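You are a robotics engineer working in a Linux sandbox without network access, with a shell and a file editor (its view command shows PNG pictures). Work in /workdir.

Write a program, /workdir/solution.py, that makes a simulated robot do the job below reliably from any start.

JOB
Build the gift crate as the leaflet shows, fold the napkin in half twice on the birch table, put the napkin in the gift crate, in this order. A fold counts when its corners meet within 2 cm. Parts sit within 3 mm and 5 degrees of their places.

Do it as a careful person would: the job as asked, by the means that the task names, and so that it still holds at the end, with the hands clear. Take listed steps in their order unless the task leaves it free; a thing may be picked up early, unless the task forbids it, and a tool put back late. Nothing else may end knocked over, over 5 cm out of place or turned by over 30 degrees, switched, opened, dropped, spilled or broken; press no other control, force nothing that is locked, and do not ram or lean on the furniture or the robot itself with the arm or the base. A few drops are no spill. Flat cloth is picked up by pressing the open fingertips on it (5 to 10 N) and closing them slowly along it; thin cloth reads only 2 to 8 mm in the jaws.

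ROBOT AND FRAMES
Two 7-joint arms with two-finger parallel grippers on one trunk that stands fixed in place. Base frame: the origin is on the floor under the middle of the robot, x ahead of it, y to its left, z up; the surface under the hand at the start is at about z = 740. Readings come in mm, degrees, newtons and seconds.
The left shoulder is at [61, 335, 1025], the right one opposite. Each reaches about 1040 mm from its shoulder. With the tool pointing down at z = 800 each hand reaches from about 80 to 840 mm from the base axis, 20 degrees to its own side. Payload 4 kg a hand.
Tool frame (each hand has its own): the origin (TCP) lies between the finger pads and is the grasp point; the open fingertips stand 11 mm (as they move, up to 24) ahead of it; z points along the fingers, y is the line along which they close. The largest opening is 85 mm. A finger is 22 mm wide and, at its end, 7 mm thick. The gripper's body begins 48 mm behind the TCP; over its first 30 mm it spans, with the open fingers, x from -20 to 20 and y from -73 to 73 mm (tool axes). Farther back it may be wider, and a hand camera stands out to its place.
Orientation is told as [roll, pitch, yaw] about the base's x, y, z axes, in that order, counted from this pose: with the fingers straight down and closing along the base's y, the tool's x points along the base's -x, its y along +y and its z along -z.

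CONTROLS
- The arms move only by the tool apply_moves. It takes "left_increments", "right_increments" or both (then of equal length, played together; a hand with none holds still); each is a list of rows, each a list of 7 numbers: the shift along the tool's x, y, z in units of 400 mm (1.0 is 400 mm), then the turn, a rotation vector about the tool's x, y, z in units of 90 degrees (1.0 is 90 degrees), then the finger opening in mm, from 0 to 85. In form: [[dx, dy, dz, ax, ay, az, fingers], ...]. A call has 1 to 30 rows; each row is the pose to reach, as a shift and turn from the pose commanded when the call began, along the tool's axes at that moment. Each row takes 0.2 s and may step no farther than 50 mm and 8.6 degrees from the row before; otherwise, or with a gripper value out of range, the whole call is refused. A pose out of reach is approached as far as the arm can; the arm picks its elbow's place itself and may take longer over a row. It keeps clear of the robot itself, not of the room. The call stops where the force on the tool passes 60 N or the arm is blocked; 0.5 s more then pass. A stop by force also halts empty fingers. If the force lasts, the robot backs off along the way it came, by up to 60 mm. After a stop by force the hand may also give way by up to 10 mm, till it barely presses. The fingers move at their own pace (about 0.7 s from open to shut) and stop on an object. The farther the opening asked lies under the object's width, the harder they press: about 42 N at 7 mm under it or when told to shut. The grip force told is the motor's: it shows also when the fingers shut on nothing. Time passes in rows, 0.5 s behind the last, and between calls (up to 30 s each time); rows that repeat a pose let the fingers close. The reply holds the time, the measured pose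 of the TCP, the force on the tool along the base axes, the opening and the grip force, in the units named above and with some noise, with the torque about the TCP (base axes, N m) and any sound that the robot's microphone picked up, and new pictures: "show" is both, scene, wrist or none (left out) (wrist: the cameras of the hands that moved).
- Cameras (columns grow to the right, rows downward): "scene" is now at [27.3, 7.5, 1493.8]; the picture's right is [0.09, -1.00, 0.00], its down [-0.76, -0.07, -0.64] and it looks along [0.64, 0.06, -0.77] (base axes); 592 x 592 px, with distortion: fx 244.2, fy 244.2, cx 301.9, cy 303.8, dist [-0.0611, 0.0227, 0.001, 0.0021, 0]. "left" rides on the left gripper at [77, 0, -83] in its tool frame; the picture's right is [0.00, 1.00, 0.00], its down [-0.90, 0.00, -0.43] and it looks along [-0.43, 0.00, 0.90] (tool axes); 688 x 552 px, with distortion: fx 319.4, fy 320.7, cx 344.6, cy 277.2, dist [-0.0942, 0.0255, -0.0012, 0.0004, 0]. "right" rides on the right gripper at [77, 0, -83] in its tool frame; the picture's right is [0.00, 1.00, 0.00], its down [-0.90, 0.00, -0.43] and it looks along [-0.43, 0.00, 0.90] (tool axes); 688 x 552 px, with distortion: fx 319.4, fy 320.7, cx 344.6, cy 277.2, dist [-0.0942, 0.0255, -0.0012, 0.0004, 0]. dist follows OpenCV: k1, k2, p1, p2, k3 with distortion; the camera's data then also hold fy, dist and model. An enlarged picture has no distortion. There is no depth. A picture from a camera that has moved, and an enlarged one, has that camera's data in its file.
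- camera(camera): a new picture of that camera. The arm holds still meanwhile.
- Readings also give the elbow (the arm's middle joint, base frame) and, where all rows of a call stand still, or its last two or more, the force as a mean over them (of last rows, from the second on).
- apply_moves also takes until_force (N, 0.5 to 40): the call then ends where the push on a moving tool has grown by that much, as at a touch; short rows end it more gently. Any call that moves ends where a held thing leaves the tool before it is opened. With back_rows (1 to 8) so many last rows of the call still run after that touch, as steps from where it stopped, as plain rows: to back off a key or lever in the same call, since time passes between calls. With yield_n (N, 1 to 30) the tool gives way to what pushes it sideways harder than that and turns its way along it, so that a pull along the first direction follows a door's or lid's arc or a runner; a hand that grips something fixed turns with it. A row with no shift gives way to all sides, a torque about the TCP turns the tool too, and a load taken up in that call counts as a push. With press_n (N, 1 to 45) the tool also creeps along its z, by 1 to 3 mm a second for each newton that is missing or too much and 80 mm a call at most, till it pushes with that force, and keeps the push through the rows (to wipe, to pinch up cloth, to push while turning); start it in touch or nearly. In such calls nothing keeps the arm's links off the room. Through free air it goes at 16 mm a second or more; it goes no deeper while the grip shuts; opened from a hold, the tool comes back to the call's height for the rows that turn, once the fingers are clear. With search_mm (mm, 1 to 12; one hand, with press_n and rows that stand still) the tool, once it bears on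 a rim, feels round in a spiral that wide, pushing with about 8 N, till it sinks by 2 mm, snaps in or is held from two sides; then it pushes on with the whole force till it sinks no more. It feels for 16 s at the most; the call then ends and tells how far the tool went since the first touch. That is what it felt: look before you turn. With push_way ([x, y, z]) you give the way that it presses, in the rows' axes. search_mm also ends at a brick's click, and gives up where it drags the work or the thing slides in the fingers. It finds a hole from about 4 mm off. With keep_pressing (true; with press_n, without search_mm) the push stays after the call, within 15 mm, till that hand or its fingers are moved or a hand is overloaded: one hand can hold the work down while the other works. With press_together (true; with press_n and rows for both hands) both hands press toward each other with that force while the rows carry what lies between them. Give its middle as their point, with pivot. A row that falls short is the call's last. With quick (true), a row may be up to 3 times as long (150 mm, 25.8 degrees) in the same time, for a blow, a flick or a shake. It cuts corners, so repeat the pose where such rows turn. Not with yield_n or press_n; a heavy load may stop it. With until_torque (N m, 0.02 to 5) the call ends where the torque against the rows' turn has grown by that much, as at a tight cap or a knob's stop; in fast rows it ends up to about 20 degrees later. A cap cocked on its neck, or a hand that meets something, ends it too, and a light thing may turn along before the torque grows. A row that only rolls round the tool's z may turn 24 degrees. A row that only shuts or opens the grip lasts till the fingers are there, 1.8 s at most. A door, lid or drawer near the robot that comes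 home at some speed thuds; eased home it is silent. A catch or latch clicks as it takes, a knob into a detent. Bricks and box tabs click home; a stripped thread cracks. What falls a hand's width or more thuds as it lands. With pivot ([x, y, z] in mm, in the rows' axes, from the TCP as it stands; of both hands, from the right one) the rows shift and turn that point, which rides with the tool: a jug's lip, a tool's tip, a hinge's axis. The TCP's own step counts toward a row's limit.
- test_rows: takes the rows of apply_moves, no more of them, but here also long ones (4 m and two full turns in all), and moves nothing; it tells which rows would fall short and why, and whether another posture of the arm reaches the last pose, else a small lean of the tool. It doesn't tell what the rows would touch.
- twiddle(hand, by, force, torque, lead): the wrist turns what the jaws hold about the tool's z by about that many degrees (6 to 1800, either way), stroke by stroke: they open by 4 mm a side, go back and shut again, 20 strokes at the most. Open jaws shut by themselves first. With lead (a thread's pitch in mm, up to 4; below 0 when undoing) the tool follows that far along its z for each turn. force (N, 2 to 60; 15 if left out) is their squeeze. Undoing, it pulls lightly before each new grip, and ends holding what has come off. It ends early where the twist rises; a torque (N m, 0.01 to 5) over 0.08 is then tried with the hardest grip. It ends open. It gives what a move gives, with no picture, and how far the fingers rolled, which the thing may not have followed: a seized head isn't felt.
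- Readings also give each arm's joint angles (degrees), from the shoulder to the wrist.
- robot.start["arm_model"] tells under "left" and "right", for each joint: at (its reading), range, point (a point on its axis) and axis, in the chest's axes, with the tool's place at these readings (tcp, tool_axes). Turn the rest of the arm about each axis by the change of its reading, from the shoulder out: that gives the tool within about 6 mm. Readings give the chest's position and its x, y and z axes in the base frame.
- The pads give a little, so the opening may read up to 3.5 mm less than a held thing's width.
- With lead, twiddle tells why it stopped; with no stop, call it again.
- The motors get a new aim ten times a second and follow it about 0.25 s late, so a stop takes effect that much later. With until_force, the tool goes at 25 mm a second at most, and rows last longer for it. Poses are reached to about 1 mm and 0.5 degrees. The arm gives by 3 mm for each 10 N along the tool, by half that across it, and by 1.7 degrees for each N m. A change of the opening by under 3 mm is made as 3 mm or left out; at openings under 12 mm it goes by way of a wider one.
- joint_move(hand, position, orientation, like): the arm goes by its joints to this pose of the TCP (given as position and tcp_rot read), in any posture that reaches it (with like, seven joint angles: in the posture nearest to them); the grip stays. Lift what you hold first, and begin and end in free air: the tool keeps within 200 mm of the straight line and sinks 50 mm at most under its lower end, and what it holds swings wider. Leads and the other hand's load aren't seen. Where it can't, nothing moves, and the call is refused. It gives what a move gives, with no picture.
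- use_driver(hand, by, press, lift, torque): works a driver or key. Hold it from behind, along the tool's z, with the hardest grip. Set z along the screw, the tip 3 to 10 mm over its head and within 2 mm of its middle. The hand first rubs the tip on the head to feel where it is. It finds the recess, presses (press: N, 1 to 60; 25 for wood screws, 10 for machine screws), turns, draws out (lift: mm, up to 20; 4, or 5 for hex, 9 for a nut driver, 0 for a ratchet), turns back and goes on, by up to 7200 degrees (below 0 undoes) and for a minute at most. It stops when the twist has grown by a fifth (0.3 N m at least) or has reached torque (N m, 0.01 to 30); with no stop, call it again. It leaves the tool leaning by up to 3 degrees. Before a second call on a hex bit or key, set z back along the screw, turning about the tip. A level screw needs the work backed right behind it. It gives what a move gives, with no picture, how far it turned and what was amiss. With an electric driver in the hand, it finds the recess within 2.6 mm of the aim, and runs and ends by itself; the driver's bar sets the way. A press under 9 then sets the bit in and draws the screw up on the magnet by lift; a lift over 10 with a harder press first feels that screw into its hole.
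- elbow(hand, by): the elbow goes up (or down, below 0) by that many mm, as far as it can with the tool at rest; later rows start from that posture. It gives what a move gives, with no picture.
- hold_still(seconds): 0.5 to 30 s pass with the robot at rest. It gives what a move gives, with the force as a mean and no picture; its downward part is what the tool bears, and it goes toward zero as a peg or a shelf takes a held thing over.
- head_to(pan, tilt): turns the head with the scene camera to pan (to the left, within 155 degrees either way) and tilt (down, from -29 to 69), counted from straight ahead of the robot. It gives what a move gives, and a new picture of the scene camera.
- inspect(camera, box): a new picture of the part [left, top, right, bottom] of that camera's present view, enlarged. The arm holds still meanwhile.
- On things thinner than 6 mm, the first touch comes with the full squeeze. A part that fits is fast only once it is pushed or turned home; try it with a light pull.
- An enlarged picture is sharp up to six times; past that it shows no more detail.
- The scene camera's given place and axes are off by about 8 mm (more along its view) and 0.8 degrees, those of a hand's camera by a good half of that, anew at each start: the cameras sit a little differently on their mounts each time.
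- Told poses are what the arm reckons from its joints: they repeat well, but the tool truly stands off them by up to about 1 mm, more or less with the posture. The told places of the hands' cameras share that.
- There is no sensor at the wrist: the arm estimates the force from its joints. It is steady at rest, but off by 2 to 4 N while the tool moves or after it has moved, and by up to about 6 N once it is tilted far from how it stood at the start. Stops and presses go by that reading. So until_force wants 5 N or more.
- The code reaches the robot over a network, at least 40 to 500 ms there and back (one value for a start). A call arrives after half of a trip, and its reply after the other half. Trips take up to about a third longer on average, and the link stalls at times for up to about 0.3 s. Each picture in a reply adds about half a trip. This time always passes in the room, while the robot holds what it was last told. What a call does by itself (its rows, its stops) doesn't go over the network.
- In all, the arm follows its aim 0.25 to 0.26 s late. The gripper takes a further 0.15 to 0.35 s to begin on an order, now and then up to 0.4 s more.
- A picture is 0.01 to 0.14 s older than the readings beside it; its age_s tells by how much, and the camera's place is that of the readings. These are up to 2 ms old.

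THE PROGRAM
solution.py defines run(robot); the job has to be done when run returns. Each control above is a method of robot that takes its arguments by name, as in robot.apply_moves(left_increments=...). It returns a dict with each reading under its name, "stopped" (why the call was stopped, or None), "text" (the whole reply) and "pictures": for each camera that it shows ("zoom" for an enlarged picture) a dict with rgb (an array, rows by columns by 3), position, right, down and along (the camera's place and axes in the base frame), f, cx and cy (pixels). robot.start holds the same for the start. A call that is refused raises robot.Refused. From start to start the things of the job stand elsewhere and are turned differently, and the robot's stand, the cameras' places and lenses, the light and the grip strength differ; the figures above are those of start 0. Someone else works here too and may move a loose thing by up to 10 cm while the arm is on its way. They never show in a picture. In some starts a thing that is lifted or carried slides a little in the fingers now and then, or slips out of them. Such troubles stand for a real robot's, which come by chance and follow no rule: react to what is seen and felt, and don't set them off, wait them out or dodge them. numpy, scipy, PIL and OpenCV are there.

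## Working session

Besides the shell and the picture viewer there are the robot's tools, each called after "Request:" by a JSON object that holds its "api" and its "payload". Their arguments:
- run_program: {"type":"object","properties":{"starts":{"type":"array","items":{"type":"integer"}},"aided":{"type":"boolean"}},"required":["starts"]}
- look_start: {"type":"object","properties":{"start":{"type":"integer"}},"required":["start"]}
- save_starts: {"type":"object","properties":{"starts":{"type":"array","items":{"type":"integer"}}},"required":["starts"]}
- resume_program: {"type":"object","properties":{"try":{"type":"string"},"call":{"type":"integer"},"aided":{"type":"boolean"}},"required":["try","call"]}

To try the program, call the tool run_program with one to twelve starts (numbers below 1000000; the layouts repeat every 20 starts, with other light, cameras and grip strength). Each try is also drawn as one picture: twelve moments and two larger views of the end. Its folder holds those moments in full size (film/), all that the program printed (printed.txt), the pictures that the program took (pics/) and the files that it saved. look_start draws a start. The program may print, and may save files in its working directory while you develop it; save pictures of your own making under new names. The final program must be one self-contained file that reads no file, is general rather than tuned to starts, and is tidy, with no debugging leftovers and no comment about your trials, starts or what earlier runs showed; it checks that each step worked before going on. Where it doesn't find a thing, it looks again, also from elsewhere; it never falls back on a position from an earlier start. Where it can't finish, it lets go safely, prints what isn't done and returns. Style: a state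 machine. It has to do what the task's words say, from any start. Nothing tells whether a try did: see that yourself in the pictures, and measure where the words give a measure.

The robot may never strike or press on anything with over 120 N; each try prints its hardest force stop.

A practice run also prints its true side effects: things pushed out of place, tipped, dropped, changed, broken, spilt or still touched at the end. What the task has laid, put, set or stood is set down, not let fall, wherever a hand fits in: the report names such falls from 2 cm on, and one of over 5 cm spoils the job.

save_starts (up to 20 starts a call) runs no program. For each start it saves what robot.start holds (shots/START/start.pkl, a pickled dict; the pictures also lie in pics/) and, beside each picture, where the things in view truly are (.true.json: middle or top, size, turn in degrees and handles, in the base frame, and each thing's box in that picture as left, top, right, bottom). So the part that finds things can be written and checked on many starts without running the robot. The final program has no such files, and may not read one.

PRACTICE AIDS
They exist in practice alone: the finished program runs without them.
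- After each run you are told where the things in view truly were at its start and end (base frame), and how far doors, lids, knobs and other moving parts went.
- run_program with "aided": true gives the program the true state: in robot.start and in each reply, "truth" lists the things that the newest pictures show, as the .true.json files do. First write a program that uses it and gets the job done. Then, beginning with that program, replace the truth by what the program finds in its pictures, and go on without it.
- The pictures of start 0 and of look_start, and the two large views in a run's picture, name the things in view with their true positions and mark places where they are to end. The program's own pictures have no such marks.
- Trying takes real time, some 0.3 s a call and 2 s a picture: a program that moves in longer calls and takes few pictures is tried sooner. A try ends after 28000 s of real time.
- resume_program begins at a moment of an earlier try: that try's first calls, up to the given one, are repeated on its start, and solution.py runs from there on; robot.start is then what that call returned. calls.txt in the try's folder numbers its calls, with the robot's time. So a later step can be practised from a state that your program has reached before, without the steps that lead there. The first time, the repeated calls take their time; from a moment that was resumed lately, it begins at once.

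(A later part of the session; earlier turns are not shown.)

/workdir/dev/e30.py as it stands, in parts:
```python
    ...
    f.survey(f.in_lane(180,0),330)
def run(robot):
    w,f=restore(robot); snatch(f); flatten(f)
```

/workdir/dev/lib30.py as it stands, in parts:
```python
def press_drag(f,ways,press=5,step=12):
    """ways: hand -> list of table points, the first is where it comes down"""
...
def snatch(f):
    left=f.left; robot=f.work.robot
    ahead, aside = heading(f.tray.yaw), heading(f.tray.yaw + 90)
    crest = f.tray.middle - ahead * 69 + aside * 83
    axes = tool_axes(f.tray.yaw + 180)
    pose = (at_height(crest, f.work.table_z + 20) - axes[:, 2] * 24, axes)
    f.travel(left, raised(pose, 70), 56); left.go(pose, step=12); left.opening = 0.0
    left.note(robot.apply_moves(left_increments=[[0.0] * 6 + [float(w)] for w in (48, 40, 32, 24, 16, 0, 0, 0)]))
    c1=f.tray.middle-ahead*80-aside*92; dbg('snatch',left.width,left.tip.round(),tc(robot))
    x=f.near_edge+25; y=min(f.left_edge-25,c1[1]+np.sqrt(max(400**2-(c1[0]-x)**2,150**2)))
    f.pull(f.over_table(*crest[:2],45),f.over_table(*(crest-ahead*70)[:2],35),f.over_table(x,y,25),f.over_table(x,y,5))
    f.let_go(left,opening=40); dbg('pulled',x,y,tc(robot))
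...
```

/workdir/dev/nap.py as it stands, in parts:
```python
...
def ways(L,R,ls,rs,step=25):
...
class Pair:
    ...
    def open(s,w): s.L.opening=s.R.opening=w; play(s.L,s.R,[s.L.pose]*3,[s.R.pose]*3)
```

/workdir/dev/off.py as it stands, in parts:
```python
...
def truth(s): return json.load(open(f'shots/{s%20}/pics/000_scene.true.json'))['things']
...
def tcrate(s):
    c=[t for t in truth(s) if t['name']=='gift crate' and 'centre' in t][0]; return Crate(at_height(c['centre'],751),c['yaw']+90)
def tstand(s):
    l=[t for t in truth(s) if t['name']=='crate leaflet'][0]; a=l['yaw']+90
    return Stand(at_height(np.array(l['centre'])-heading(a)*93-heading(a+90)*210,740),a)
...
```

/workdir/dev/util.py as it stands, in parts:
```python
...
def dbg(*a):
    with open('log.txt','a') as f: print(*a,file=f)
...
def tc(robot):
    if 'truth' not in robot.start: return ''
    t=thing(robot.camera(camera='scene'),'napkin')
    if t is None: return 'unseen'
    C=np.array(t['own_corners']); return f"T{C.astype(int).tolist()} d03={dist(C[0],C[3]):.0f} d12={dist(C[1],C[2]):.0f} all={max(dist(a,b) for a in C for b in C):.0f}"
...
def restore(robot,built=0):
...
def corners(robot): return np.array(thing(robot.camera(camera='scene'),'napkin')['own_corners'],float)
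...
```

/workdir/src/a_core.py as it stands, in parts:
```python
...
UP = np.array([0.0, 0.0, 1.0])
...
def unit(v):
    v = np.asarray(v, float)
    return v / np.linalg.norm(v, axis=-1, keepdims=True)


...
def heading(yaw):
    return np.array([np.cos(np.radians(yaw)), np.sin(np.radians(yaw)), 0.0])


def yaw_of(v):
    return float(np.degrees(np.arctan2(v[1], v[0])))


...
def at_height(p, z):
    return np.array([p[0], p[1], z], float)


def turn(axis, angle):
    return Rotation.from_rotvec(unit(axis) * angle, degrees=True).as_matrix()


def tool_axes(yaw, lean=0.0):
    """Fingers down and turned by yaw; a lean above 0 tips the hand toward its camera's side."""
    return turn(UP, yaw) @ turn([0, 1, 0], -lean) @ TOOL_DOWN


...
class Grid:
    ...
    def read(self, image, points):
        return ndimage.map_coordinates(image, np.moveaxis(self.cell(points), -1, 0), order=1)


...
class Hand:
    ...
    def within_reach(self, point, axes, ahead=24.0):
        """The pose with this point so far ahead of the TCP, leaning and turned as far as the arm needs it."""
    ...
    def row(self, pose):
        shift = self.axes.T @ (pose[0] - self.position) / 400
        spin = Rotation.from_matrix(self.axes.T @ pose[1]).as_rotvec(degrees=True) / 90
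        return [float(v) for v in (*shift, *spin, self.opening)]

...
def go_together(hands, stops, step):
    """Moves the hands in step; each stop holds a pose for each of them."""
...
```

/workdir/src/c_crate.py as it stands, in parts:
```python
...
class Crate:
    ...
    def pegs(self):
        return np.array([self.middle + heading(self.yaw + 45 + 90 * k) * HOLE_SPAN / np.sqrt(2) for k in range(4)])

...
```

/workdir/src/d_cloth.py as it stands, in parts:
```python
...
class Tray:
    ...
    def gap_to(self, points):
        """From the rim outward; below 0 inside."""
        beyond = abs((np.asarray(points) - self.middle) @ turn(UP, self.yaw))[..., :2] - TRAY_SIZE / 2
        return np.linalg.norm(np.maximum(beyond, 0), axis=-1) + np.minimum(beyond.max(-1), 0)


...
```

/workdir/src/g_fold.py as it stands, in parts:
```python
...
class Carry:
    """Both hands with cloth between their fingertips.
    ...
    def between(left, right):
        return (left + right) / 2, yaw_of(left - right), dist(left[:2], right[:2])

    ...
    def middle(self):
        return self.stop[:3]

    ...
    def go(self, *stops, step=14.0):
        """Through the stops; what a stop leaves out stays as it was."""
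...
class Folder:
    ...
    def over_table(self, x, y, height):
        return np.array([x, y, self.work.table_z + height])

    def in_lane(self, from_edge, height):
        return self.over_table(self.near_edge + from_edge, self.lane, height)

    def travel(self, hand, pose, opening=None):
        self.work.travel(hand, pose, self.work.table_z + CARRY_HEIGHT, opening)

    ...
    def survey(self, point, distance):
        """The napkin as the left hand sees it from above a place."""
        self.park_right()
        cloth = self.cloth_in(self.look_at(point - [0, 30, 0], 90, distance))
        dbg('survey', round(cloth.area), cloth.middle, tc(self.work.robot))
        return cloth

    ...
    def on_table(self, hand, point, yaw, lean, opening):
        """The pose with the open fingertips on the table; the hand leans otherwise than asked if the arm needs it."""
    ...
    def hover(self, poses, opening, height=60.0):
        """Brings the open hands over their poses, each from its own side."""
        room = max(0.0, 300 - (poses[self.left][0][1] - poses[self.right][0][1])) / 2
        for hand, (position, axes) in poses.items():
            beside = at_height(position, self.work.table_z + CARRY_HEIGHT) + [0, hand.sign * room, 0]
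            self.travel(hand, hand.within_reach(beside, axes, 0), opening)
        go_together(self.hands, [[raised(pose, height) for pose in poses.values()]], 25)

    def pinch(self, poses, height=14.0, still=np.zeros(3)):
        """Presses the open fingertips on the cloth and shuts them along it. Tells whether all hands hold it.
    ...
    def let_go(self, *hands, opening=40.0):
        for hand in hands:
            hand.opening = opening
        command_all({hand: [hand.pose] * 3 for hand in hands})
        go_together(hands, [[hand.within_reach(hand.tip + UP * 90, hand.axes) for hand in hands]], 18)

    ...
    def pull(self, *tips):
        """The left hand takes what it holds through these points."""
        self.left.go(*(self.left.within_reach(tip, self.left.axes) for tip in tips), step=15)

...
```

```bash
cd /workdir; ls runs | tail -5; cat dev/sh; cat dev/rl; cat dev/m.py; cat dev/t9.py; cat dev/off.py
```

```text
053_start135
053_start137
053_start138
054_start121
055_start123
# usage: sh run# [regex of lines]; compact log
cd /workdir; for d in runs/$(printf %03d $1)_*; do echo "## $d"; grep -E "^(${2:-.})" $d/log.txt | sed 's/array//g; s/  */ /g; s/\.0\b//g; s/, /,/g; s/\. *\([], ]\)/\1/g; s/[()]//g; s/,74[0-4]\]/]/g; s/\],\[/|/g; s/\[\[/[/g; s/\]\]/]/g' | cut -c1-${3:-170}; tail -2 $d/printed.txt; done
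cd /workdir; for r in "$@"; do for d in runs/$(printf %03d $r)_*; do echo "## $d"; tail -n +5 $d/log.txt | sed 's/array//g; s/  */ /g; s/\.0\b//g; s/, /,/g; s/\. *\([],]\)/\1/g; s/[()]//g' | cut -c1-200; tail -3 $d/printed.txt; done; done
import sys
from PIL import Image, ImageDraw
def mosaic(out,files,cols=3,w=688):
    ims=[Image.open(f).convert('RGB') for f in files]
    ims=[i.resize((w,int(i.size[1]*w/i.size[0])),Image.LANCZOS) for i in ims]
    h=max(i.size[1] for i in ims); rows=(len(ims)+cols-1)//cols
    W=Image.new('RGB',(min(cols,len(ims))*w,rows*h))
    for k,(i,f) in enumerate(zip(ims,files)):
        d=ImageDraw.Draw(i); t=f.split('/'); t=(t[1] if len(t)>2 else '')+' '+t[-1]
        d.rectangle([0,0,6*len(t)+4,12],fill=0); d.text((2,0),t,fill=(255,255,0)); W.paste(i,((k%cols)*w,(k//cols)*h))
    W.save(out)
if __name__=='__main__':
    mosaic(sys.argv[1],sys.argv[4:],int(sys.argv[2]),int(sys.argv[3]))
exec(open('dev/off.py').read())
ims=[[],[]]
for r in runs_of(int(sys.argv[1])):
    e=[float(x) for x in re.search(r'edges (.*)',open(f'runs/{r}/log.txt').read()).group(1).split()]
    V=lviews(r)[8:]
    for k in range(2):
        g=Grid((e[0]-20,e[2]-260),(e[0]+440,e[2]+300),742,1.3)
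        im=up(np.clip(V[k].colours(g.points)*V[k].shows(g.points)[...,None],0,255)).astype(np.uint8).copy()
        cv2.putText(im,r[4:]+' '+V[k].name[-12:-9],(4,14),0,0.5,(255,255,255)); ims[k].append(im)
save('v/a.png',tile(ims[0][:4]+ims[1][:4]+ims[0][4:]+ims[1][4:],4))
import json,glob,os,pickle,sys,time
import numpy as np
from PIL import Image
def loadpic(png):
    d=json.load(open(png[:-4]+'.json')); d['rgb']=np.array(Image.open(png).convert('RGB')); return d
def pics(run,kind='*'): return sorted(glob.glob(f'runs/{run}/pics/*_{kind}.png'))
def truth(s): return json.load(open(f'shots/{s%20}/pics/000_scene.true.json'))['things']
for f in sorted(glob.glob('src/*.py')): exec(compile(open(f).read(),f,'exec'))
np.set_printoptions(precision=2,suppress=True,linewidth=200)
def save(name,img):
    img=np.asarray(img)
    if img.dtype!=np.uint8: img=np.clip(img,0,255).astype(np.uint8)
    Image.fromarray(img).save(name)
def tile(ims,cols):
    h=max(i.shape[0] for i in ims); w=max(i.shape[1] for i in ims); rows=(len(ims)+cols-1)//cols
    W=np.zeros((rows*h,cols*w,3),np.uint8)
    for k,i in enumerate(ims):
        if i.ndim==2: i=np.dstack([i]*3)
        W[(k//cols)*h:(k//cols)*h+i.shape[0],(k%cols)*w:(k%cols)*w+i.shape[1]]=np.clip(i,0,255)
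    return W
import re
def run_mount(run):
    for l in open(f'runs/{run}/log.txt'):
        if l.startswith('mount'): return np.array(re.findall(r'-?\d+\.?\d*',l[l.index('['):l.index(']')]),float)
def run_start(run): return int(run.split('start')[1])
def runs_of(*n): return [os.path.basename(d) for k in n for d in sorted(glob.glob(f'runs/{k:03d}_start*'))]
def tslat(t):
    c=np.array(t['centre'])+UP*4.8; return Slat(t['name'].split()[0],[c+heading(t['yaw'])*104*e for e in (-1,1)])
def tcrate(s):
    c=[t for t in truth(s) if t['name']=='gift crate' and 'centre' in t][0]; return Crate(at_height(c['centre'],751),c['yaw']+90)
def tstand(s):
    l=[t for t in truth(s) if t['name']=='crate leaflet'][0]; a=l['yaw']+90
    return Stand(at_height(np.array(l['centre'])-heading(a)*93-heading(a+90)*210,740),a)
def tool_of(v):
    told=np.column_stack([v.picture[k] for k in ("right","down","along")])
    a=np.radians(25.5); C=np.array([[0,1,0],[-np.cos(a),0,-np.sin(a)],[-np.sin(a),0,np.cos(a)]]).T
    axes=told@C.T; return np.array(v.picture['position'])-axes@[77,0,-83],axes
def held_pics(run):
    m=run_mount(run); P=pics(run,'right'); cast=colour_cast(View(loadpic(P[2]),m),tstand(run_start(run))); out=[]
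    for p in P:
        z=json.load(open(p[:-4]+'.json'))['position'][2]
        if 885<z<945:
            v=View(loadpic(p),m,cast); pos,ax=tool_of(v); v.name=p
            for c in ('purple','orange'):
                if paint(v,pos+np.array([[x,y,17] for x in (30,50,70) for y in (-5,5)])@ax.T,c).mean()>0.8: out.append((v,(pos,ax),c))
    return out
def logvec(run,key):
    for l in open(f'runs/{run}/log.txt'):
        if l.startswith(key): return np.array(re.findall(r'-?\d+\.?\d*',l[l.index('['):l.index(']')]),float)
def lviews(run,kind='left'): 
    out=[]
    for p in pics(run,kind):
        v=View(loadpic(p),logvec(run,'mount L'),logvec(run,'cast')); v.name=p; out.append(v)
    return out
def up(img): return img[::-1,::-1]
```

```bash
cd /workdir; bash dev/sh 54; bash dev/sh 55; python3 dev/m.py v/a.png 3 500 $(ls runs/054_*/pics/*_left.png | tail -3) $(ls runs/055_*/pics/*_left.png | tail -3)
```

```text
## runs/054_start121
mount [-0.63 5.03 -5.28 0.33 -0.16 0.43] [-0.01 -0.03]
mount L [3.92 0.91 0.44 0.1 0.2 0.18]
cast [ 0.02 -0.06]
edges 203 689.3377052552562 343.93692188514405
tray [615.7 459.94 755.83] -12
snatch 2.6 [566 556 761] T[491,624,747|501,390,751|677,359,746|712,530,745] d03=240 d12=179 all=324
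pulled 228 661.7453335556704 T[218,655,656|304,505|452,544,746|385,672] d03=188 d12=153 all=274
survey 22298 [334.21 594.11 742] T[218,655,656|304,505|452,544,746|385,672] d03=188 d12=153 all=274
dragged [299,194] T[213,364,593|294,181|484,323|281,574] d03=266 d12=237 all=393
survey 61209 [316.3 366.21 742] T[214,365,592|293,181|483,323|281,574] d03=265 d12=237 all=393
dragged [238,493|242,195] T[205,503,592|257,265|433,345|331,636] d03=236 d12=193 all=378
survey 50401 [303.25 448.27 742] T[203,510,589|251,270|431,347|330,638] d03=236 d12=196 all=376
## runs/055_start123
mount [-3.2 -0.82 -0.97 -0.11 -0.04 -0.3 ] [ 0.05 -0.1 ]
mount L [ 1.08 -2.71 -1.48 0.26 0.41 -0.01]
cast [ 0.02 -0.07]
edges 205 587.17228507912 302.17228507912
tray [673.26 363.76 754.04] -4.5
snatch 7.2 [610 452 761] T[510,507|577,277,756|747,268,745|760,445,745] d03=258 d12=171 all=337
pulled 230 460.14055398366656 T[209,473,678|326,303|516,417|368,535] d03=182 d12=222 all=319
survey 30283 [350.89 420.07 742] T[209,473,678|326,303|516,417|368,535] d03=182 d12=222 all=319
dragged [301,151] T[208,361,642|296,133|524,356|334,528] d03=231 d12=319 all=397
survey 61854 [332.22 328.09 742] T[208,361,642|294,134|524,356|334,528] d03=231 d12=320 all=396
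dragged [240,451|241,152] T[213,458,647|230,221|506,326|356,551] d03=195 d12=295 all=353
survey 52734 [323.61 377.55 742] T[218,458,648|230,221|506,326|356,551] d03=191 d12=295 all=353
```

View /workdir/v/a.png

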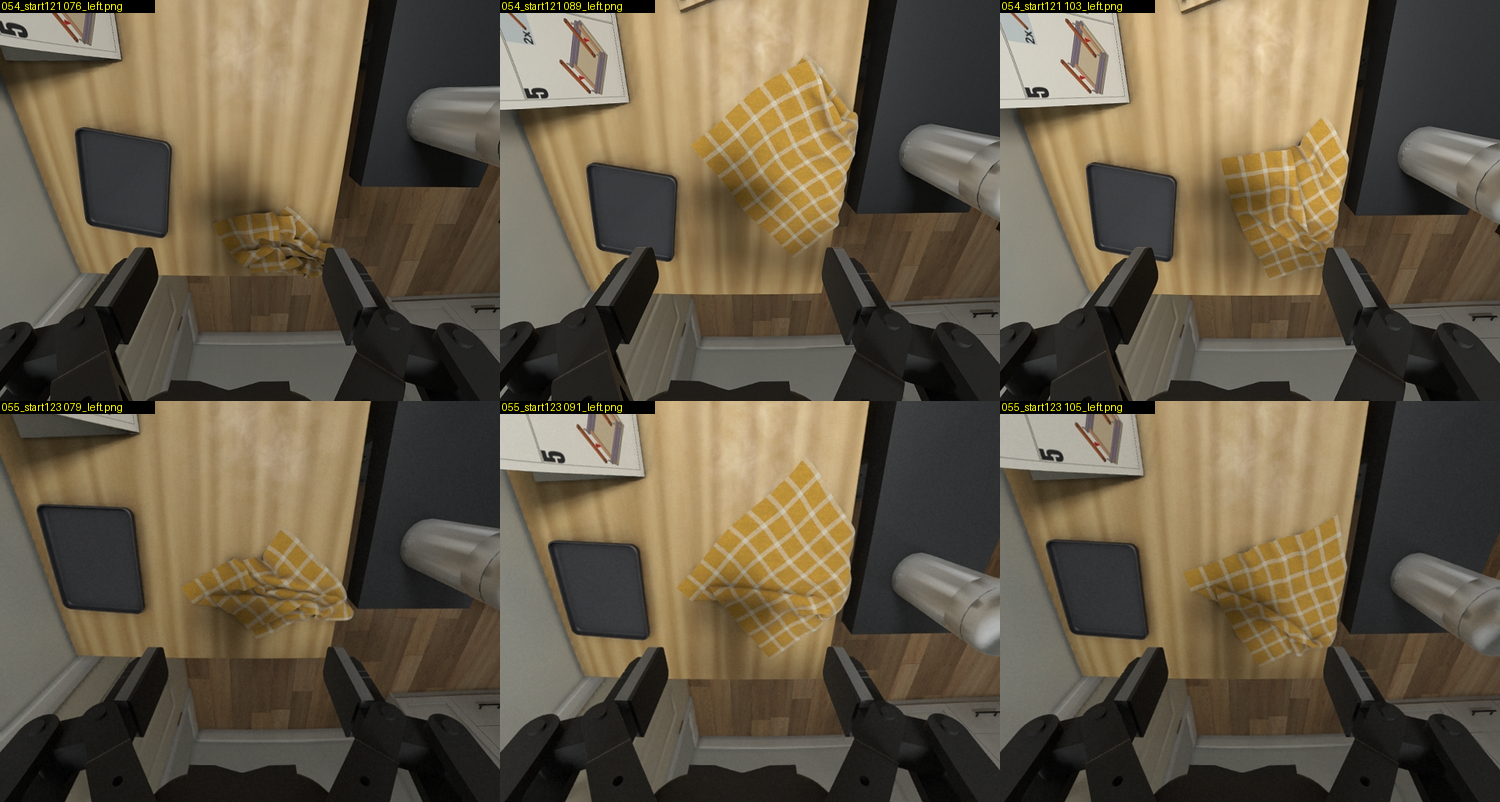

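```bash
cd /workdir; python3 - <<'E'
s=open('dev/lib30.py').read()
s=s[:s.index("    x=f.near_edge+25;")]+'''    x=f.near_edge+105; y=f.lane+95
    f.pull(f.over_table(*crest[:2],45),f.over_table(*(crest-ahead*70)[:2],35),f.over_table(x,y,25),f.over_table(x,y,5))
    f.let_go(left,opening=40); dbg('pulled',x,y,tc(robot))
def target(f):
    t=f.tray; near=min((t.middle+heading(t.yaw)*-85+heading(t.yaw+90)*s*100)[0] for s in (1,-1))
    far=min(f.near_edge+340,near-8); dbg('far',far-f.near_edge)
    return np.array([[far-320,f.lane+160,740],[far-320,f.lane-160,740],[far,f.lane-160,740],[far,f.lane+160,740]])
def stretch(f,S,i,j,inset=18):
    C=corners(f.work.robot); m=C.mean(0); ways={}
    for h,k in zip(f.hands,(i,j)):
        u=unit(S.mean(0)-S[k]); d=max(inset,f.near_edge+15-S[k][0])*1.414
        ways[h]=[C[k]+unit(m-C[k])*d,S[k]+u*d]
    press_drag(f,ways)
    f.survey(f.in_lane(180,0),330)
def flatten(f):
    f.survey(f.in_lane(180,0)+[0,30,0],330); S=target(f)
    stretch(f,S,0,1); stretch(f,S,3,1); stretch(f,S,0,2)
'''
open('dev/lib30.py','w').write(s); open('dev/e30.py','w').write(s+'def run(robot):\n    w,f=restore(robot); snatch(f); flatten(f)\n')
E
bash dev/mk e30 053_start121,053_start123,053_start137,053_start138
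```

```text
(no output)
```

Request:
{"api": "resume_program", "payload": {"try": "053_start121", "call": 47, "aided": true}}

```text
start 121: the program ran to its end; ended at 232 s after 54 calls; force stops 0; side effects: none; picture: runs/056_start121/film.png
truly, at the start (base frame, mm): gift crate middle [400.0, -20.0, 770.0], turned -73.0 degrees; purple slat middle [218.0, -189.0, 744.0], turned -89.0 degrees; purple slat middle [284.0, -320.0, 752.0], turned -90.0 degrees; orange slat middle [461.0, -318.0, 752.0], turned -90.0 degrees; orange slat middle [497.0, -320.0, 752.0], turned -90.0 degrees; purple slat middle [319.0, -322.0, 752.0], turned -90.0 degrees; purple slat middle [355.0, -318.0, 752.0], turned -90.0 degrees; orange slat middle [636.0, -317.0, 744.0], turned -90.0 degrees; orange slat middle [568.0, -318.0, 752.0], turned -90.0 degrees; purple slat middle [390.0, -320.0, 752.0], turned -90.0 degrees; purple slat middle [426.0, -322.0, 752.0], turned -90.0 degrees; napkin middle [614.0, 462.0, 759.0], its own corners [[556.0, 567.0, 745.0], [519.0, 389.0, 756.0], [669.0, 353.0, 745.0], [712.0, 530.0, 745.0]], 30% lying open; birch table top [498.0, 100.0, 740.0], turned -90.0 degrees; gift crate top [400.0, -20.0, 751.0], turned -73.0 degrees; crate leaflet middle [669.0, 36.0, 873.0], turned -91.0 degrees; slat board middle [408.0, -320.0, 744.0], turned -90.0 degrees
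truly, at the end (base frame, mm): gift crate middle [400.0, -20.0, 770.0], turned -73.0 degrees; purple slat middle [218.0, -189.0, 744.0], turned -89.0 degrees; purple slat middle [284.0, -320.0, 752.0], turned -90.0 degrees; orange slat middle [461.0, -318.0, 752.0], turned -90.0 degrees; orange slat middle [497.0, -320.0, 752.0], turned -90.0 degrees; purple slat middle [319.0, -322.0, 752.0], turned -90.0 degrees; purple slat middle [355.0, -318.0, 752.0], turned -90.0 degrees; orange slat middle [636.0, -317.0, 744.0], turned -90.0 degrees; orange slat middle [568.0, -318.0, 752.0], turned -90.0 degrees; purple slat middle [390.0, -320.0, 752.0], turned -90.0 degrees; purple slat middle [426.0, -322.0, 752.0], turned -90.0 degrees; napkin middle [232.0, 373.0, 692.0], its own corners [[227.0, 523.0, 573.0], [191.0, 238.0, 555.0], [329.0, 205.0, 741.0], [343.0, 510.0, 741.0]], 44% lying open; birch table top [498.0, 100.0, 740.0], turned -90.0 degrees; gift crate top [400.0, -20.0, 751.0], turned -73.0 degrees; crate leaflet middle [669.0, 36.0, 873.0], turned -91.0 degrees; slat board middle [408.0, -320.0, 744.0], turned -90.0 degrees
```

Request:
{"api": "resume_program", "payload": {"try": "053_start123", "call": 47, "aided": true}}

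```text
start 123: the program ran to its end; ended at 225 s after 54 calls; force stops 0; side effects: none; picture: runs/057_start123/film.png
truly, at the start (base frame, mm): gift crate middle [391.0, -134.0, 770.0], turned -84.0 degrees; purple slat middle [248.0, -418.0, 752.0], turned -90.0 degrees; purple slat middle [284.0, -420.0, 752.0], turned -90.0 degrees; orange slat middle [461.0, -418.0, 752.0], turned -90.0 degrees; orange slat middle [497.0, -420.0, 752.0], turned -90.0 degrees; purple slat middle [319.0, -422.0, 752.0], turned -90.0 degrees; purple slat middle [355.0, -418.0, 752.0], turned -90.0 degrees; orange slat middle [532.0, -422.0, 752.0], turned -90.0 degrees; orange slat middle [685.0, -449.0, 744.0], turned -71.0 degrees; purple slat middle [390.0, -420.0, 752.0], turned -90.0 degrees; purple slat middle [426.0, -422.0, 752.0], turned -90.0 degrees; napkin middle [671.0, 365.0, 759.0], its own corners [[601.0, 463.0, 745.0], [585.0, 281.0, 756.0], [739.0, 264.0, 745.0], [760.0, 444.0, 745.0]], 30% lying open; birch table top [498.0, 0.0, 740.0], turned -90.0 degrees; gift crate top [391.0, -134.0, 751.0], turned -84.0 degrees; crate leaflet middle [649.0, -48.0, 873.0], turned -90.0 degrees; slat board middle [408.0, -420.0, 744.0], turned -90.0 degrees
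truly, at the end (base frame, mm): gift crate middle [391.0, -134.0, 770.0], turned -84.0 degrees; purple slat middle [248.0, -418.0, 752.0], turned -90.0 degrees; purple slat middle [284.0, -420.0, 752.0], turned -90.0 degrees; orange slat middle [461.0, -418.0, 752.0], turned -90.0 degrees; orange slat middle [497.0, -420.0, 752.0], turned -90.0 degrees; purple slat middle [319.0, -422.0, 752.0], turned -90.0 degrees; purple slat middle [355.0, -418.0, 752.0], turned -90.0 degrees; orange slat middle [532.0, -422.0, 752.0], turned -90.0 degrees; orange slat middle [685.0, -449.0, 744.0], turned -71.0 degrees; purple slat middle [390.0, -420.0, 752.0], turned -90.0 degrees; purple slat middle [426.0, -422.0, 752.0], turned -90.0 degrees; napkin middle [390.0, 301.0, 742.0], its own corners [[227.0, 461.0, 741.0], [227.0, 146.0, 741.0], [544.0, 143.0, 743.0], [543.0, 462.0, 741.0]], 99% lying open; birch table top [498.0, 0.0, 740.0], turned -90.0 degrees; gift crate top [391.0, -134.0, 751.0], turned -84.0 degrees; crate leaflet middle [649.0, -48.0, 873.0], turned -90.0 degrees; slat board middle [408.0, -420.0, 744.0], turned -90.0 degrees
```

```bash
cd /workdir; for k in 56 57; do bash dev/sh $k "snatch|pulled|far|drag"; done; python3 dev/m.py v/a.png 4 400 $(ls runs/056_*/pics/*_left.png | tail -4) $(ls runs/057_*/pics/*_left.png | tail -4)
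```

```text
## runs/056_start121
snatch 2.6 [566 556 761] T[491,624,747|501,390,751|677,359,746|712,530,745] d03=240 d12=179 all=324
pulled 308 438.93692188514405 T[241,470|436,373|548,466,759|415,526] d03=183 d12=147 all=307
far 300.7662848558506
dragged [218,468|221,224] T[171,459,729|201,220|334,163|412,380] d03=254 d12=145 all=338
dragged [486,485|219,220] T[200,394,628|193,195,553|310,97|390,396] d03=221 d12=244 all=338
dragged [217,469|485,200] T[214,489,606|190,256,570|339,200|362,507] d03=201 d12=234 all=349
## runs/057_start123
snatch 7.6 [611 451 761] T[512,506|577,277,756|747,268,745|760,445,745] d03=255 d12=171 all=334
pulled 310 397.17228507912 T[235,400|411,260|588,388,750|440,477] d03=219 d12=219 all=353
far 340
dragged [243,444|245,159] T[218,460|271,229|575,319|441,473] d03=223 d12=317 all=384
dragged [527,445|244,161] T[229,464|228,142|541,145|541,464] d03=312 d12=313 all=449
dragged [243,445|527,161] T[226,461|227,146|545,142|543,462] d03=317 d12=318 all=451
```

View /workdir/v/a.png

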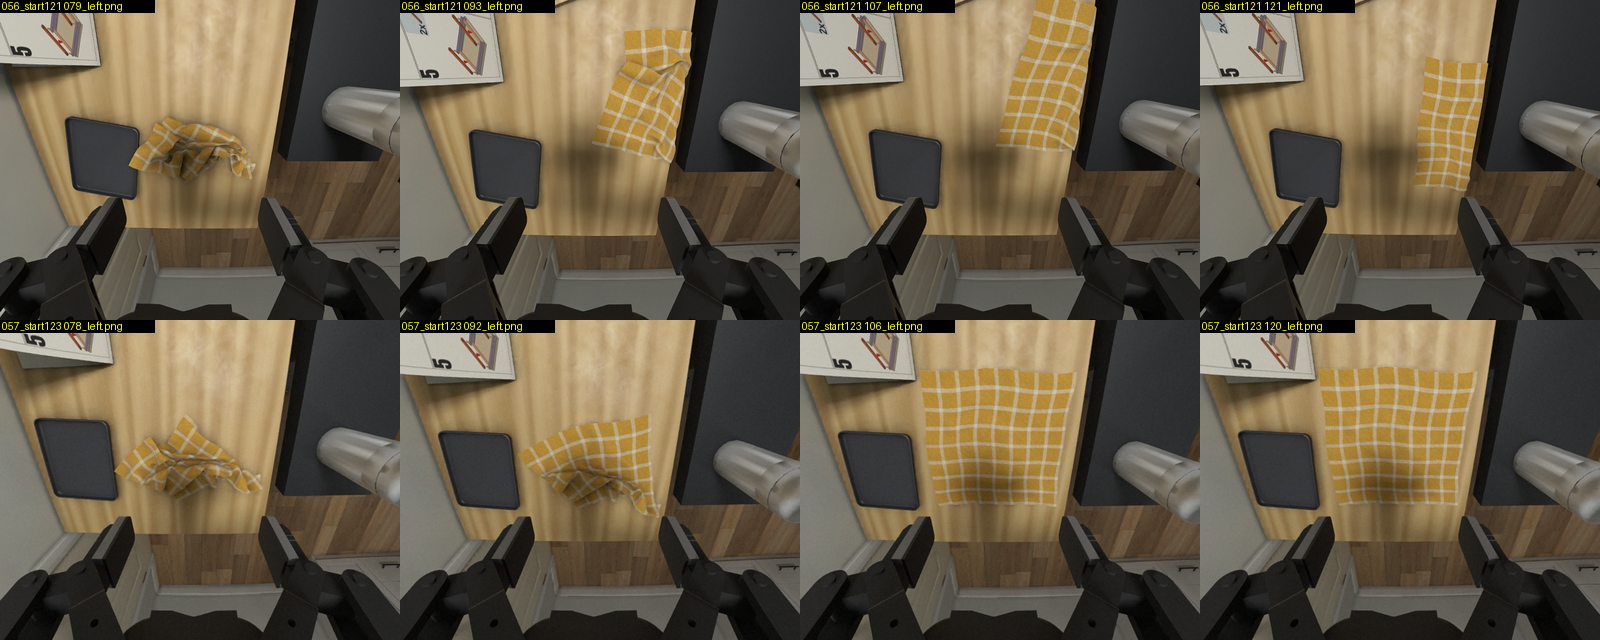

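```bash
cd /workdir; cat > dev/t10.py <<'E'
exec(open('dev/off.py').read())
for s in range(20):
    T=truth(s); tb=[t for t in T if t['name']=='birch table'][0]; top=tb.get('top',tb.get('centre'))
    n=[t for t in T if t['name']=='napkin'][0]; C=np.array(n['own_corners'],float)
    near=top[0]-293; left=top[1]+587
    # tray from the napkin corners
    e=(C[2]+C[3]-C[0]-C[1]); yaw=yaw_of(e); tray=Tray(C.mean(0),yaw); crate=tcrate(s); stand=tstand(s)
    cend=crate.pegs()[:,1].max()+20
    out=[]
    for lim in (0,15,45):
      best=(-1e9,)
      for a in np.arange(-lim,lim+1,5):
        k=np.linspace(-160,160,17); sq=np.array([[u,v,0] for u in k for v in k if max(abs(u),abs(v))==160])@turn(UP,-a)
        X,Y=np.meshgrid(np.arange(near+100,near+300,4),np.arange(cend+120,left-140,6),indexing='ij')
        P=np.stack([X,Y,X*0+741],-1)[:,:,None]+sq
        cp=(P-crate.middle)@turn(UP,crate.yaw); cg=np.linalg.norm(np.maximum(abs(cp[...,:2])-110,0),axis=-1)
        g=np.minimum.reduce([P[...,0]-near,left-P[...,1],tray.gap_to(P),stand.gap_to(P),cg]).min(-1)
        i=np.unravel_index(g.argmax(),g.shape)
        if g[i]>best[0]: best=(round(g[i]),a,round(X[i]-near),round(Y[i]-left))
      out.append(best)
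    print(s,'near',round(near),'left',round(left),'tray',(tray.middle[:2]-[near,left]).round(),round(yaw),'cend',round(cend-left),[tuple(int(x) for x in b) for b in out])
E
python3 dev/t10.py
```

```text
0 near 255 left 637 tray [ 416. -261.] -13 cend -547 [(-4, 0, 156, -427), (-4, 0, 156, -427), (-4, 0, 156, -427)]
1 near 205 left 687 tray [ 409. -227.] -13 cend -557 [(-7, 0, 156, -401), (-4, -15, 192, -437), (0, -30, 220, -437)]
2 near 205 left 687 tray [ 456. -253.] -10 cend -568 [(16, 0, 180, -364), (16, 0, 180, -364), (16, 0, 180, -364)]
3 near 205 left 587 tray [ 466. -224.] -7 cend -587 [(24, 0, 184, -239), (24, 0, 184, -239), (24, 0, 184, -239)]
4 near 205 left 587 tray [ 384. -303.] -3 cend -549 [(-12, 0, 148, -195), (-10, -5, 296, -363), (-10, -5, 296, -363)]
5 near 205 left 587 tray [ 425. -270.] 25 cend -563 [(0, 0, 160, -443), (1, 5, 176, -425), (1, 5, 176, -425)]
6 near 205 left 537 tray [ 451. -296.] -1 cend -554 [(21, 0, 184, -182), (21, 0, 184, -182), (21, 0, 184, -182)]
7 near 205 left 537 tray [ 470. -260.] -3 cend -566 [(28, 0, 192, -224), (28, 0, 192, -224), (28, 0, 192, -224)]
8 near 205 left 687 tray [ 452. -278.] 7 cend -605 [(22, 0, 184, -437), (22, 0, 184, -437), (22, 0, 184, -437)]
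9 near 255 left 537 tray [ 418. -186.] -19 cend -581 [(5, 0, 168, -431), (10, -5, 192, -431), (10, -5, 192, -431)]
10 near 205 left 537 tray [ 454. -262.] -18 cend -577 [(12, 0, 172, -379), (12, 0, 172, -379), (12, 0, 172, -379)]
11 near 255 left 537 tray [ 403. -222.] -4 cend -594 [(-2, 0, 160, -474), (0, -15, 196, -474), (0, -45, 228, -474)]
12 near 255 left 537 tray [ 407. -248.] 5 cend -610 [(2, 0, 164, -460), (3, 5, 176, -460), (3, 5, 176, -460)]
13 near 255 left 637 tray [ 445. -233.] -25 cend -562 [(4, 0, 164, -412), (4, 0, 164, -412), (4, 0, 164, -412)]
14 near 305 left 537 tray [ 453. -272.] 13 cend -582 [(20, 0, 180, -414), (20, 0, 180, -414), (20, 0, 180, -414)]
15 near 255 left 687 tray [ 446. -245.] 18 cend -580 [(18, 0, 180, -412), (18, 0, 180, -412), (18, 0, 180, -412)]
16 near 205 left 537 tray [ 433. -214.] -5 cend -602 [(8, 0, 172, -410), (8, 0, 172, -410), (8, 0, 172, -410)]
17 near 205 left 587 tray [ 424. -187.] -23 cend -561 [(0, 0, 160, -441), (1, -5, 176, -411), (1, -5, 176, -411)]
18 near 305 left 537 tray [ 452. -259.] 11 cend -600 [(22, 0, 184, -426), (22, 0, 184, -426), (22, 0, 184, -426)]
19 near 255 left 637 tray [ 468. -297.] -12 cend -551 [(24, 0, 184, -197), (24, 0, 184, -197), (24, 0, 184, -197)]
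```

```bash
cd /workdir; tail -2 runs/057_start123/calls.txt; cat > dev/e31.py <<'E'
def run(robot):
    w,f=restore(robot); L,R=f.hands
    for name,turns,leans in (('out/out',(180,0),(0,0)),('out/in',(180,-180),(0,0)),('out/in',(180,-180),(8,-8)),('out/in',(180,-180),(4,-18)),('out/in',(180,-180),(14,-14)),('in/in',(0,-180),(-15,-15)),('in/in',(0,-180),(-25,-25))):
        yaw=40; m=np.array([400,250,900.0])
        def poses(span): return [(m+heading(yaw)*h.sign*span/2-ax[:,2]*24,ax) for h,ax in zip(f.hands,[tool_axes(yaw+t,l) for t,l in zip(turns,leans)])]
        try:
            for h in (R,L):
                p=poses(300)[f.hands.index(h)]; f.travel(h,h.within_reach(p[0]+[0,h.sign*80,0],p[1],0),41)
            go_together(f.hands,[poses(260)],30)
        except Interrupted as e: dbg(name,'int',e); continue
        S=np.arange(250,40,-10); rows=[poses(s) for s in S]
        r=robot.test_rows(**{h.side+'_increments':[h.row(p[k]) for p in rows] for k,h in enumerate(f.hands)})
        dbg(name,leans,r['text'][:420])
E
bash dev/mk e31 053_start121,053_start123,053_start137,053_start138
```

```text
100 224.5 s camera
101 224.9 s camera
```

Request:
{"api": "resume_program", "payload": {"try": "057_start123", "call": 101, "aided": true}}

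```text
start 123: the program ran to its end; ended at 281 s after 33 calls; force stops 0; side effects: none; picture: runs/058_start123/film.png
truly, at the start (base frame, mm): gift crate middle [391.0, -134.0, 770.0], turned -84.0 degrees; purple slat middle [248.0, -418.0, 752.0], turned -90.0 degrees; purple slat middle [284.0, -420.0, 752.0], turned -90.0 degrees; orange slat middle [461.0, -418.0, 752.0], turned -90.0 degrees; orange slat middle [497.0, -420.0, 752.0], turned -90.0 degrees; purple slat middle [319.0, -422.0, 752.0], turned -90.0 degrees; purple slat middle [355.0, -418.0, 752.0], turned -90.0 degrees; orange slat middle [532.0, -422.0, 752.0], turned -90.0 degrees; orange slat middle [685.0, -449.0, 744.0], turned -71.0 degrees; purple slat middle [390.0, -420.0, 752.0], turned -90.0 degrees; purple slat middle [426.0, -422.0, 752.0], turned -90.0 degrees; napkin middle [671.0, 365.0, 759.0], its own corners [[601.0, 463.0, 745.0], [585.0, 281.0, 756.0], [739.0, 264.0, 745.0], [760.0, 444.0, 745.0]], 30% lying open; birch table top [498.0, 0.0, 740.0], turned -90.0 degrees; gift crate top [391.0, -134.0, 751.0], turned -84.0 degrees; crate leaflet middle [649.0, -48.0, 873.0], turned -90.0 degrees; slat board middle [408.0, -420.0, 744.0], turned -90.0 degrees
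truly, at the end (base frame, mm): gift crate middle [391.0, -134.0, 770.0], turned -84.0 degrees; orange slat middle [461.0, -418.0, 752.0], turned -90.0 degrees; orange slat middle [497.0, -420.0, 752.0], turned -90.0 degrees; purple slat middle [319.0, -422.0, 752.0], turned -90.0 degrees; purple slat middle [355.0, -418.0, 752.0], turned -90.0 degrees; orange slat middle [532.0, -422.0, 752.0], turned -90.0 degrees; orange slat middle [685.0, -449.0, 744.0], turned -71.0 degrees; purple slat middle [390.0, -420.0, 752.0], turned -90.0 degrees; purple slat middle [426.0, -422.0, 752.0], turned -90.0 degrees; napkin middle [390.0, 301.0, 742.0], its own corners [[227.0, 461.0, 741.0], [227.0, 146.0, 741.0], [544.0, 143.0, 743.0], [543.0, 462.0, 741.0]], 99% lying open; birch table top [498.0, 0.0, 740.0], turned -90.0 degrees; gift crate top [391.0, -134.0, 751.0], turned -84.0 degrees; napkin tray middle [672.0, 364.0, 748.0], turned -94.0 degrees; crate leaflet middle [649.0, -48.0, 873.0], turned -90.0 degrees
```

```bash
cd /workdir; tail -n +6 runs/058*/log.txt; tail -3 runs/058*/printed.txt
```

```text
out/out (0, 0) every row is in reach
out/in (0, 0) left hand would fall short: row 17 (row 17: the arm would meet the other arm; short by 5.0 mm and 0.0 degrees; another posture of the arm reaches the last pose)
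out/in (8, -8) every row is in reach
out/in (4, -18) every row is in reach
out/in (14, -14) every row is in reach
in/in (-15, -15) every row is in reach
in/in (-25, -25) every row is in reach
```

```bash
cd /workdir; cat > dev/lib31.py <<'E'
def grasps(f,points,opening=41.0):
    _,yaw,span=Carry.between(*points)
    turns,leans=((0,-180),(0,0)) if span>190 else ((180,-180),(4,-14))
    return {h:f.on_table(h,p,yaw+t,l,opening) for h,p,t,l in zip(f.hands,points,turns,leans)}
def take(f,points,opening=41.0):
    P=grasps(f,points,opening); f.hover(P,opening); f.pinch(P); f.carry=Carry(*f.hands); return f.carry
def lay(f,centre,yaw,way,length=160):
    c=f.carry; d=heading(yaw+way*90)
    def stop(s,h): return (at_height(centre,f.work.table_z)+d*s+UP*h,yaw)
    c.go(stop(-110,190),step=16); dbg('hang',tc(f.work.robot))
    c.go(stop(-100,160),stop(-70,130),stop(0,60),stop(35,20),stop(56,5),step=10)
    dbg('laid',tc(f.work.robot))
    f.let_go(*f.hands,opening=40)
def fold1(f):
    robot=f.work.robot; C=corners(robot); a,b=(C[0]+C[3])/2,(C[1]+C[2])/2; u=unit(a-b)
    c=take(f,[a-u*INSET,b+u*INSET]); span=c.span
    c.go((c.middle+UP*185,),step=12); dbg('up',tc(robot))
    lay(f,f.in_lane(175,0),125,-1); dbg('FOLDED 1',tc(robot))
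    f.survey(f.in_lane(175,0),280)
def half(f):
    C=corners(f.work.robot); a,b=(C[0]+C[3])/2,(C[1]+C[2])/2; return a,b
def fold2(f):
    robot=f.work.robot; a,b=half(f); m=(a+b)/2; n=np.cross(unit(a-b),UP)
    c=take(f,[m+n*(160-INSET),m+n*INSET])
    c.go((c.middle+UP*185,),step=12); dbg('up',tc(robot))
    lay(f,f.in_lane(165,0),45,-1); dbg('FOLDED 2',tc(robot))
    f.survey(f.in_lane(165,0),200)
INSET=18
E
cat dev/lib31.py > dev/e31.py; echo 'def run(robot):
    w,f=restore(robot); fold1(f); fold2(f)' >> dev/e31.py; bash dev/mk e31 053_start121,053_start123,053_start137,053_start138
```

```text
(no output)
```

Request:
{"api": "resume_program", "payload": {"try": "057_start123", "call": 101, "aided": true}}

```text
start 123: the program ran to its end; ended at 334 s after 55 calls; force stops 0; side effects: none; picture: runs/059_start123/film.png
truly, at the start (base frame, mm): gift crate middle [391.0, -134.0, 770.0], turned -84.0 degrees; purple slat middle [248.0, -418.0, 752.0], turned -90.0 degrees; purple slat middle [284.0, -420.0, 752.0], turned -90.0 degrees; orange slat middle [461.0, -418.0, 752.0], turned -90.0 degrees; orange slat middle [497.0, -420.0, 752.0], turned -90.0 degrees; purple slat middle [319.0, -422.0, 752.0], turned -90.0 degrees; purple slat middle [355.0, -418.0, 752.0], turned -90.0 degrees; orange slat middle [532.0, -422.0, 752.0], turned -90.0 degrees; orange slat middle [685.0, -449.0, 744.0], turned -71.0 degrees; purple slat middle [390.0, -420.0, 752.0], turned -90.0 degrees; purple slat middle [426.0, -422.0, 752.0], turned -90.0 degrees; napkin middle [671.0, 365.0, 759.0], its own corners [[601.0, 463.0, 745.0], [585.0, 281.0, 756.0], [739.0, 264.0, 745.0], [760.0, 444.0, 745.0]], 30% lying open; birch table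 top [498.0, 0.0, 740.0], turned -90.0 degrees; gift crate top [391.0, -134.0, 751.0], turned -84.0 degrees; crate leaflet middle [649.0, -48.0, 873.0], turned -90.0 degrees; slat board middle [408.0, -420.0, 744.0], turned -90.0 degrees
truly, at the end (base frame, mm): gift crate middle [391.0, -134.0, 770.0], turned -84.0 degrees; purple slat middle [248.0, -418.0, 752.0], turned -90.0 degrees; purple slat middle [284.0, -420.0, 752.0], turned -90.0 degrees; orange slat middle [461.0, -418.0, 752.0], turned -90.0 degrees; orange slat middle [497.0, -420.0, 752.0], turned -90.0 degrees; purple slat middle [319.0, -422.0, 752.0], turned -90.0 degrees; purple slat middle [355.0, -418.0, 752.0], turned -90.0 degrees; orange slat middle [532.0, -422.0, 752.0], turned -90.0 degrees; orange slat middle [685.0, -449.0, 744.0], turned -71.0 degrees; purple slat middle [390.0, -420.0, 752.0], turned -90.0 degrees; purple slat middle [426.0, -422.0, 752.0], turned -90.0 degrees; napkin middle [360.0, 312.0, 752.0], its own corners [[245.0, 288.0, 747.0], [269.0, 266.0, 741.0], [312.0, 348.0, 741.0], [293.0, 383.0, 750.0]], 27% lying open; birch table top [498.0, 0.0, 740.0], turned -90.0 degrees; gift crate top [391.0, -134.0, 751.0], turned -84.0 degrees; crate leaflet middle [649.0, -48.0, 873.0], turned -90.0 degrees; slat board middle [408.0, -420.0, 744.0], turned -90.0 degrees
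```

```bash
cd /workdir; bash dev/sh 59 "touch|pinch|up|hang|laid|FOLD"; python3 dev/m.py v/a.png 2 688 $(ls runs/059_*/pics/*_left.png | tail -2)
```

```text
## runs/059_start123
touch [385,443|386,163]
pinch [2,2] T[243,462|254,144|530,139|527,461] d03=284 d12=276 all=432
up T[377,457,776|369,150,803|392,140,777|388,459,782] d03=13 d12=36 all=319
hang T[214,369,783|366,105,809|391,110,785|216,376,789] d03=9 d12=35 all=318
laid T[219,380|436,150|420,127|238,393] d03=23 d12=28 all=323
FOLDED 1 T[218,380|435,150|419,127|237,393] d03=23 d12=28 all=323
touch [438,352|342,275]
pinch [4,6] T[229,365|419,155|420,136|244,389] d03=28 d12=19 all=308
up T[317,256,784|345,249,758|402,272|379,328] d03=104 d12=64 all=104
hang T[229,312,790|254,307,765|296,354|290,392] d03=112 d12=67 all=112
laid T[247,289,748|268,267|312,348|294,383,750] d03=105 d12=92 all=119
FOLDED 2 T[245,288,747|269,266|312,348|293,383,750] d03=106 d12=93 all=120
```

View /workdir/v/a.png

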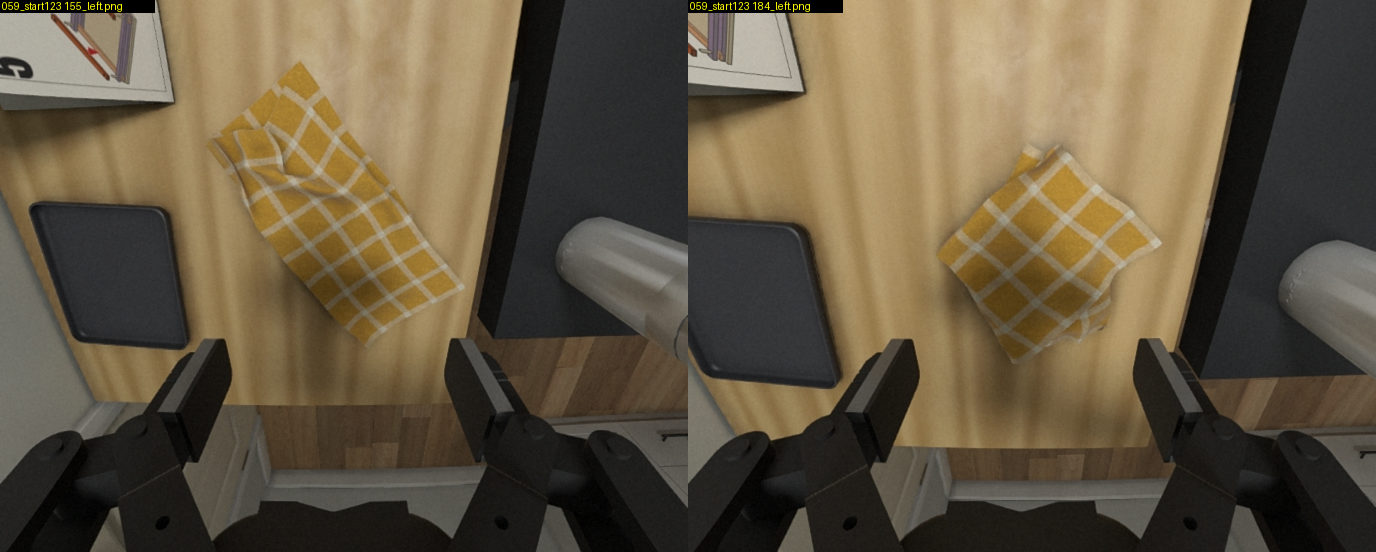

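```bash
cd /workdir; cat dev/e29.py; sed -n 1,75p src/f_build.py
```

```text
import pickle
NS=[0]
def dump(kind,**k):
    NS[0]+=1; pickle.dump(k,open(f'{kind}{NS[0]:02d}.pkl','wb'))
def see_true(self,guesses,inward,reach):
    robot=self.work.robot; C=corners(robot); yaw=yaw_of(guesses[0]-guesses[1]); out=[]
    low=C[C[:,2]<765]
    for h,g in zip(self.hands,guesses):
        v=h.look(); ways=(-h.sign*heading(yaw),heading(yaw-90*inward))
        near=[c for c in low if dist(c[:2],g[:2])<reach+25]
        dump('corner',picture=v.picture,mount=h.mount,cast=h.cast,guess=g,ways=ways,reach=reach,C=C,state=sys._getframe(1).f_code.co_name,side=h.side,z=self.work.table_z)
        if abs(yaw)<45 and h is self.right:
            cl=Cloth(v,Grid(out[0]-[260,140,0],out[0]+[40,140,0],self.work.table_z+3,1.0),True)
            y=cl.weave(out[0]-[80,-30,0],70); p=cl.border(out[0]-heading(y)*80+heading(y+90)*20,-heading(y))-heading(y+90)*20
            out.append(at_height(p,self.work.table_z+2)); continue
        if not near: dbg('no true corner',g,C); return None
        near=np.array(near); out.append(at_height(sum(w*(near@w).min() for w in ways),self.work.table_z+2))
    dbg('corners',np.array(out)[:,:2].round().tolist())
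    return np.array(out)
import sys
Folder.see_corners=see_true
def run(robot):
    global LIFT
    LIFT=(0,15,28)[int(abs(robot.start['left_position'][0])*10)%3]; dbg('LIFT',LIFT)
    work = Work(robot); L,R=work.left,work.right; work.built=0
    b = Builder(work, None)
    L.rise(1060); L.go((np.array([400, 420, 1080.0]), tool_axes(40)))
    R.rise(1060); R.take_posture(np.array([450, -380, 1060.0]), -90)
    b.get_to_know()
    drive(work,Folder(work).get_to_know)


# ---------------------------------------------------------------- building the crate

SLAT_OPENING = 26.0     # the open fingers fit between two slats in a row
GRIP_DEPTH = 7.5        # how far the fingertips reach down a slat's sides
GRIP_OFFSET = 18.0      # from the slat's middle toward the camera, which then sees a hole
CARRY_HEIGHT = 112.0    # of the TCP over the table: a held slat passes over the pegs

# Where the right hand looks for things from, as (x, y, height over the table); the first two mostly show all.
STATIONS = [(450, -380, 320), (430, -100, 320), (380, -560, 320), (620, -430, 330), (330, -200, 320), (420, 120, 320)]


def planned_hold(colour, offset, lean):
    """A slat in the tool's frame, gripped off its middle and with the hand leaning along it."""
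    along, down = turn([0, 1, 0], lean)[:, [0, 2]].T
    middle = fingertip_reach(SLAT_WIDTH) * UP + down * (11 * abs(along[2]) - GRIP_DEPTH) - along * offset
    return Slat(colour, [middle + along * HOLE_SPAN / 2 * end for end in (-1, 1)])


def pose_for(slat, hold):
    """The tool's pose at which a slat held that way lies at the given place."""
    axes = slat.axes() @ hold.axes(-UP).T
    return slat.middle - axes @ hold.middle, axes


def raised(pose, by):
    return pose[0] + UP * by, pose[1]


class Builder:
    """The states that build the crate with the right hand. Each returns the state that follows."""

    def __init__(self, work, then):
        self.work, self.hand, self.then = work, work.right, then
        self.step = 0           # slats in place
        self.loose = []         # slats seen lying about
        self.vacated = []       # level places from which slats were taken
        self.blocked = []       # points beside which the fingers did not get down
        self.slat = self.hold = self.grasp = self.place = None
        self.misses = 0

    @property
    def colour(self):
        return LEAFLET[self.step][0]

    def built(self):
        return [self.work.crate.place_of(step) for step in range(self.step)]

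    def travel(self, pose, opening=None):
        balls = HAND_BALLS
        if self.hold:
            balls = np.vstack([balls, np.column_stack([np.linspace(*self.hold.holes, 7), np.full(7, 16.0)])])
        self.work.travel(self.hand, pose, self.work.table_z + CARRY_HEIGHT, opening, balls)

    def look_from(self, station):
        x, y, height = station
        self.travel((np.array([x, y, self.work.table_z + height], float), tool_axes(-90)), 85)
        return self.hand.look()

    def note_slats(self, view):
        """Adds the slats in a view to those known; of two sightings the more complete one is kept."""
        grid = Grid((150, -750), (900, 350), self.work.table_z + 15, 2.5)
        for slat in find_slats(view, grid, self.built()):
            twins = [k for k in self.loose if k.colour == slat.colour and abs(k.along @ slat.along) > 0.98
                     and k.gap_to(slat.middle) < 10]
            if not twins or dist(*slat.holes) > dist(*twins[0].holes) + 8:
                self.loose = [k for k in self.loose if k not in twins] + [slat]

    def get_to_know(self):
        """Finds the slats, sets the hand's camera right by their holes, and finds the leaflet."""
        work, views = self.work, []
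        self.loose = []
        for station in STATIONS:
            views.append(self.look_from(station))
```

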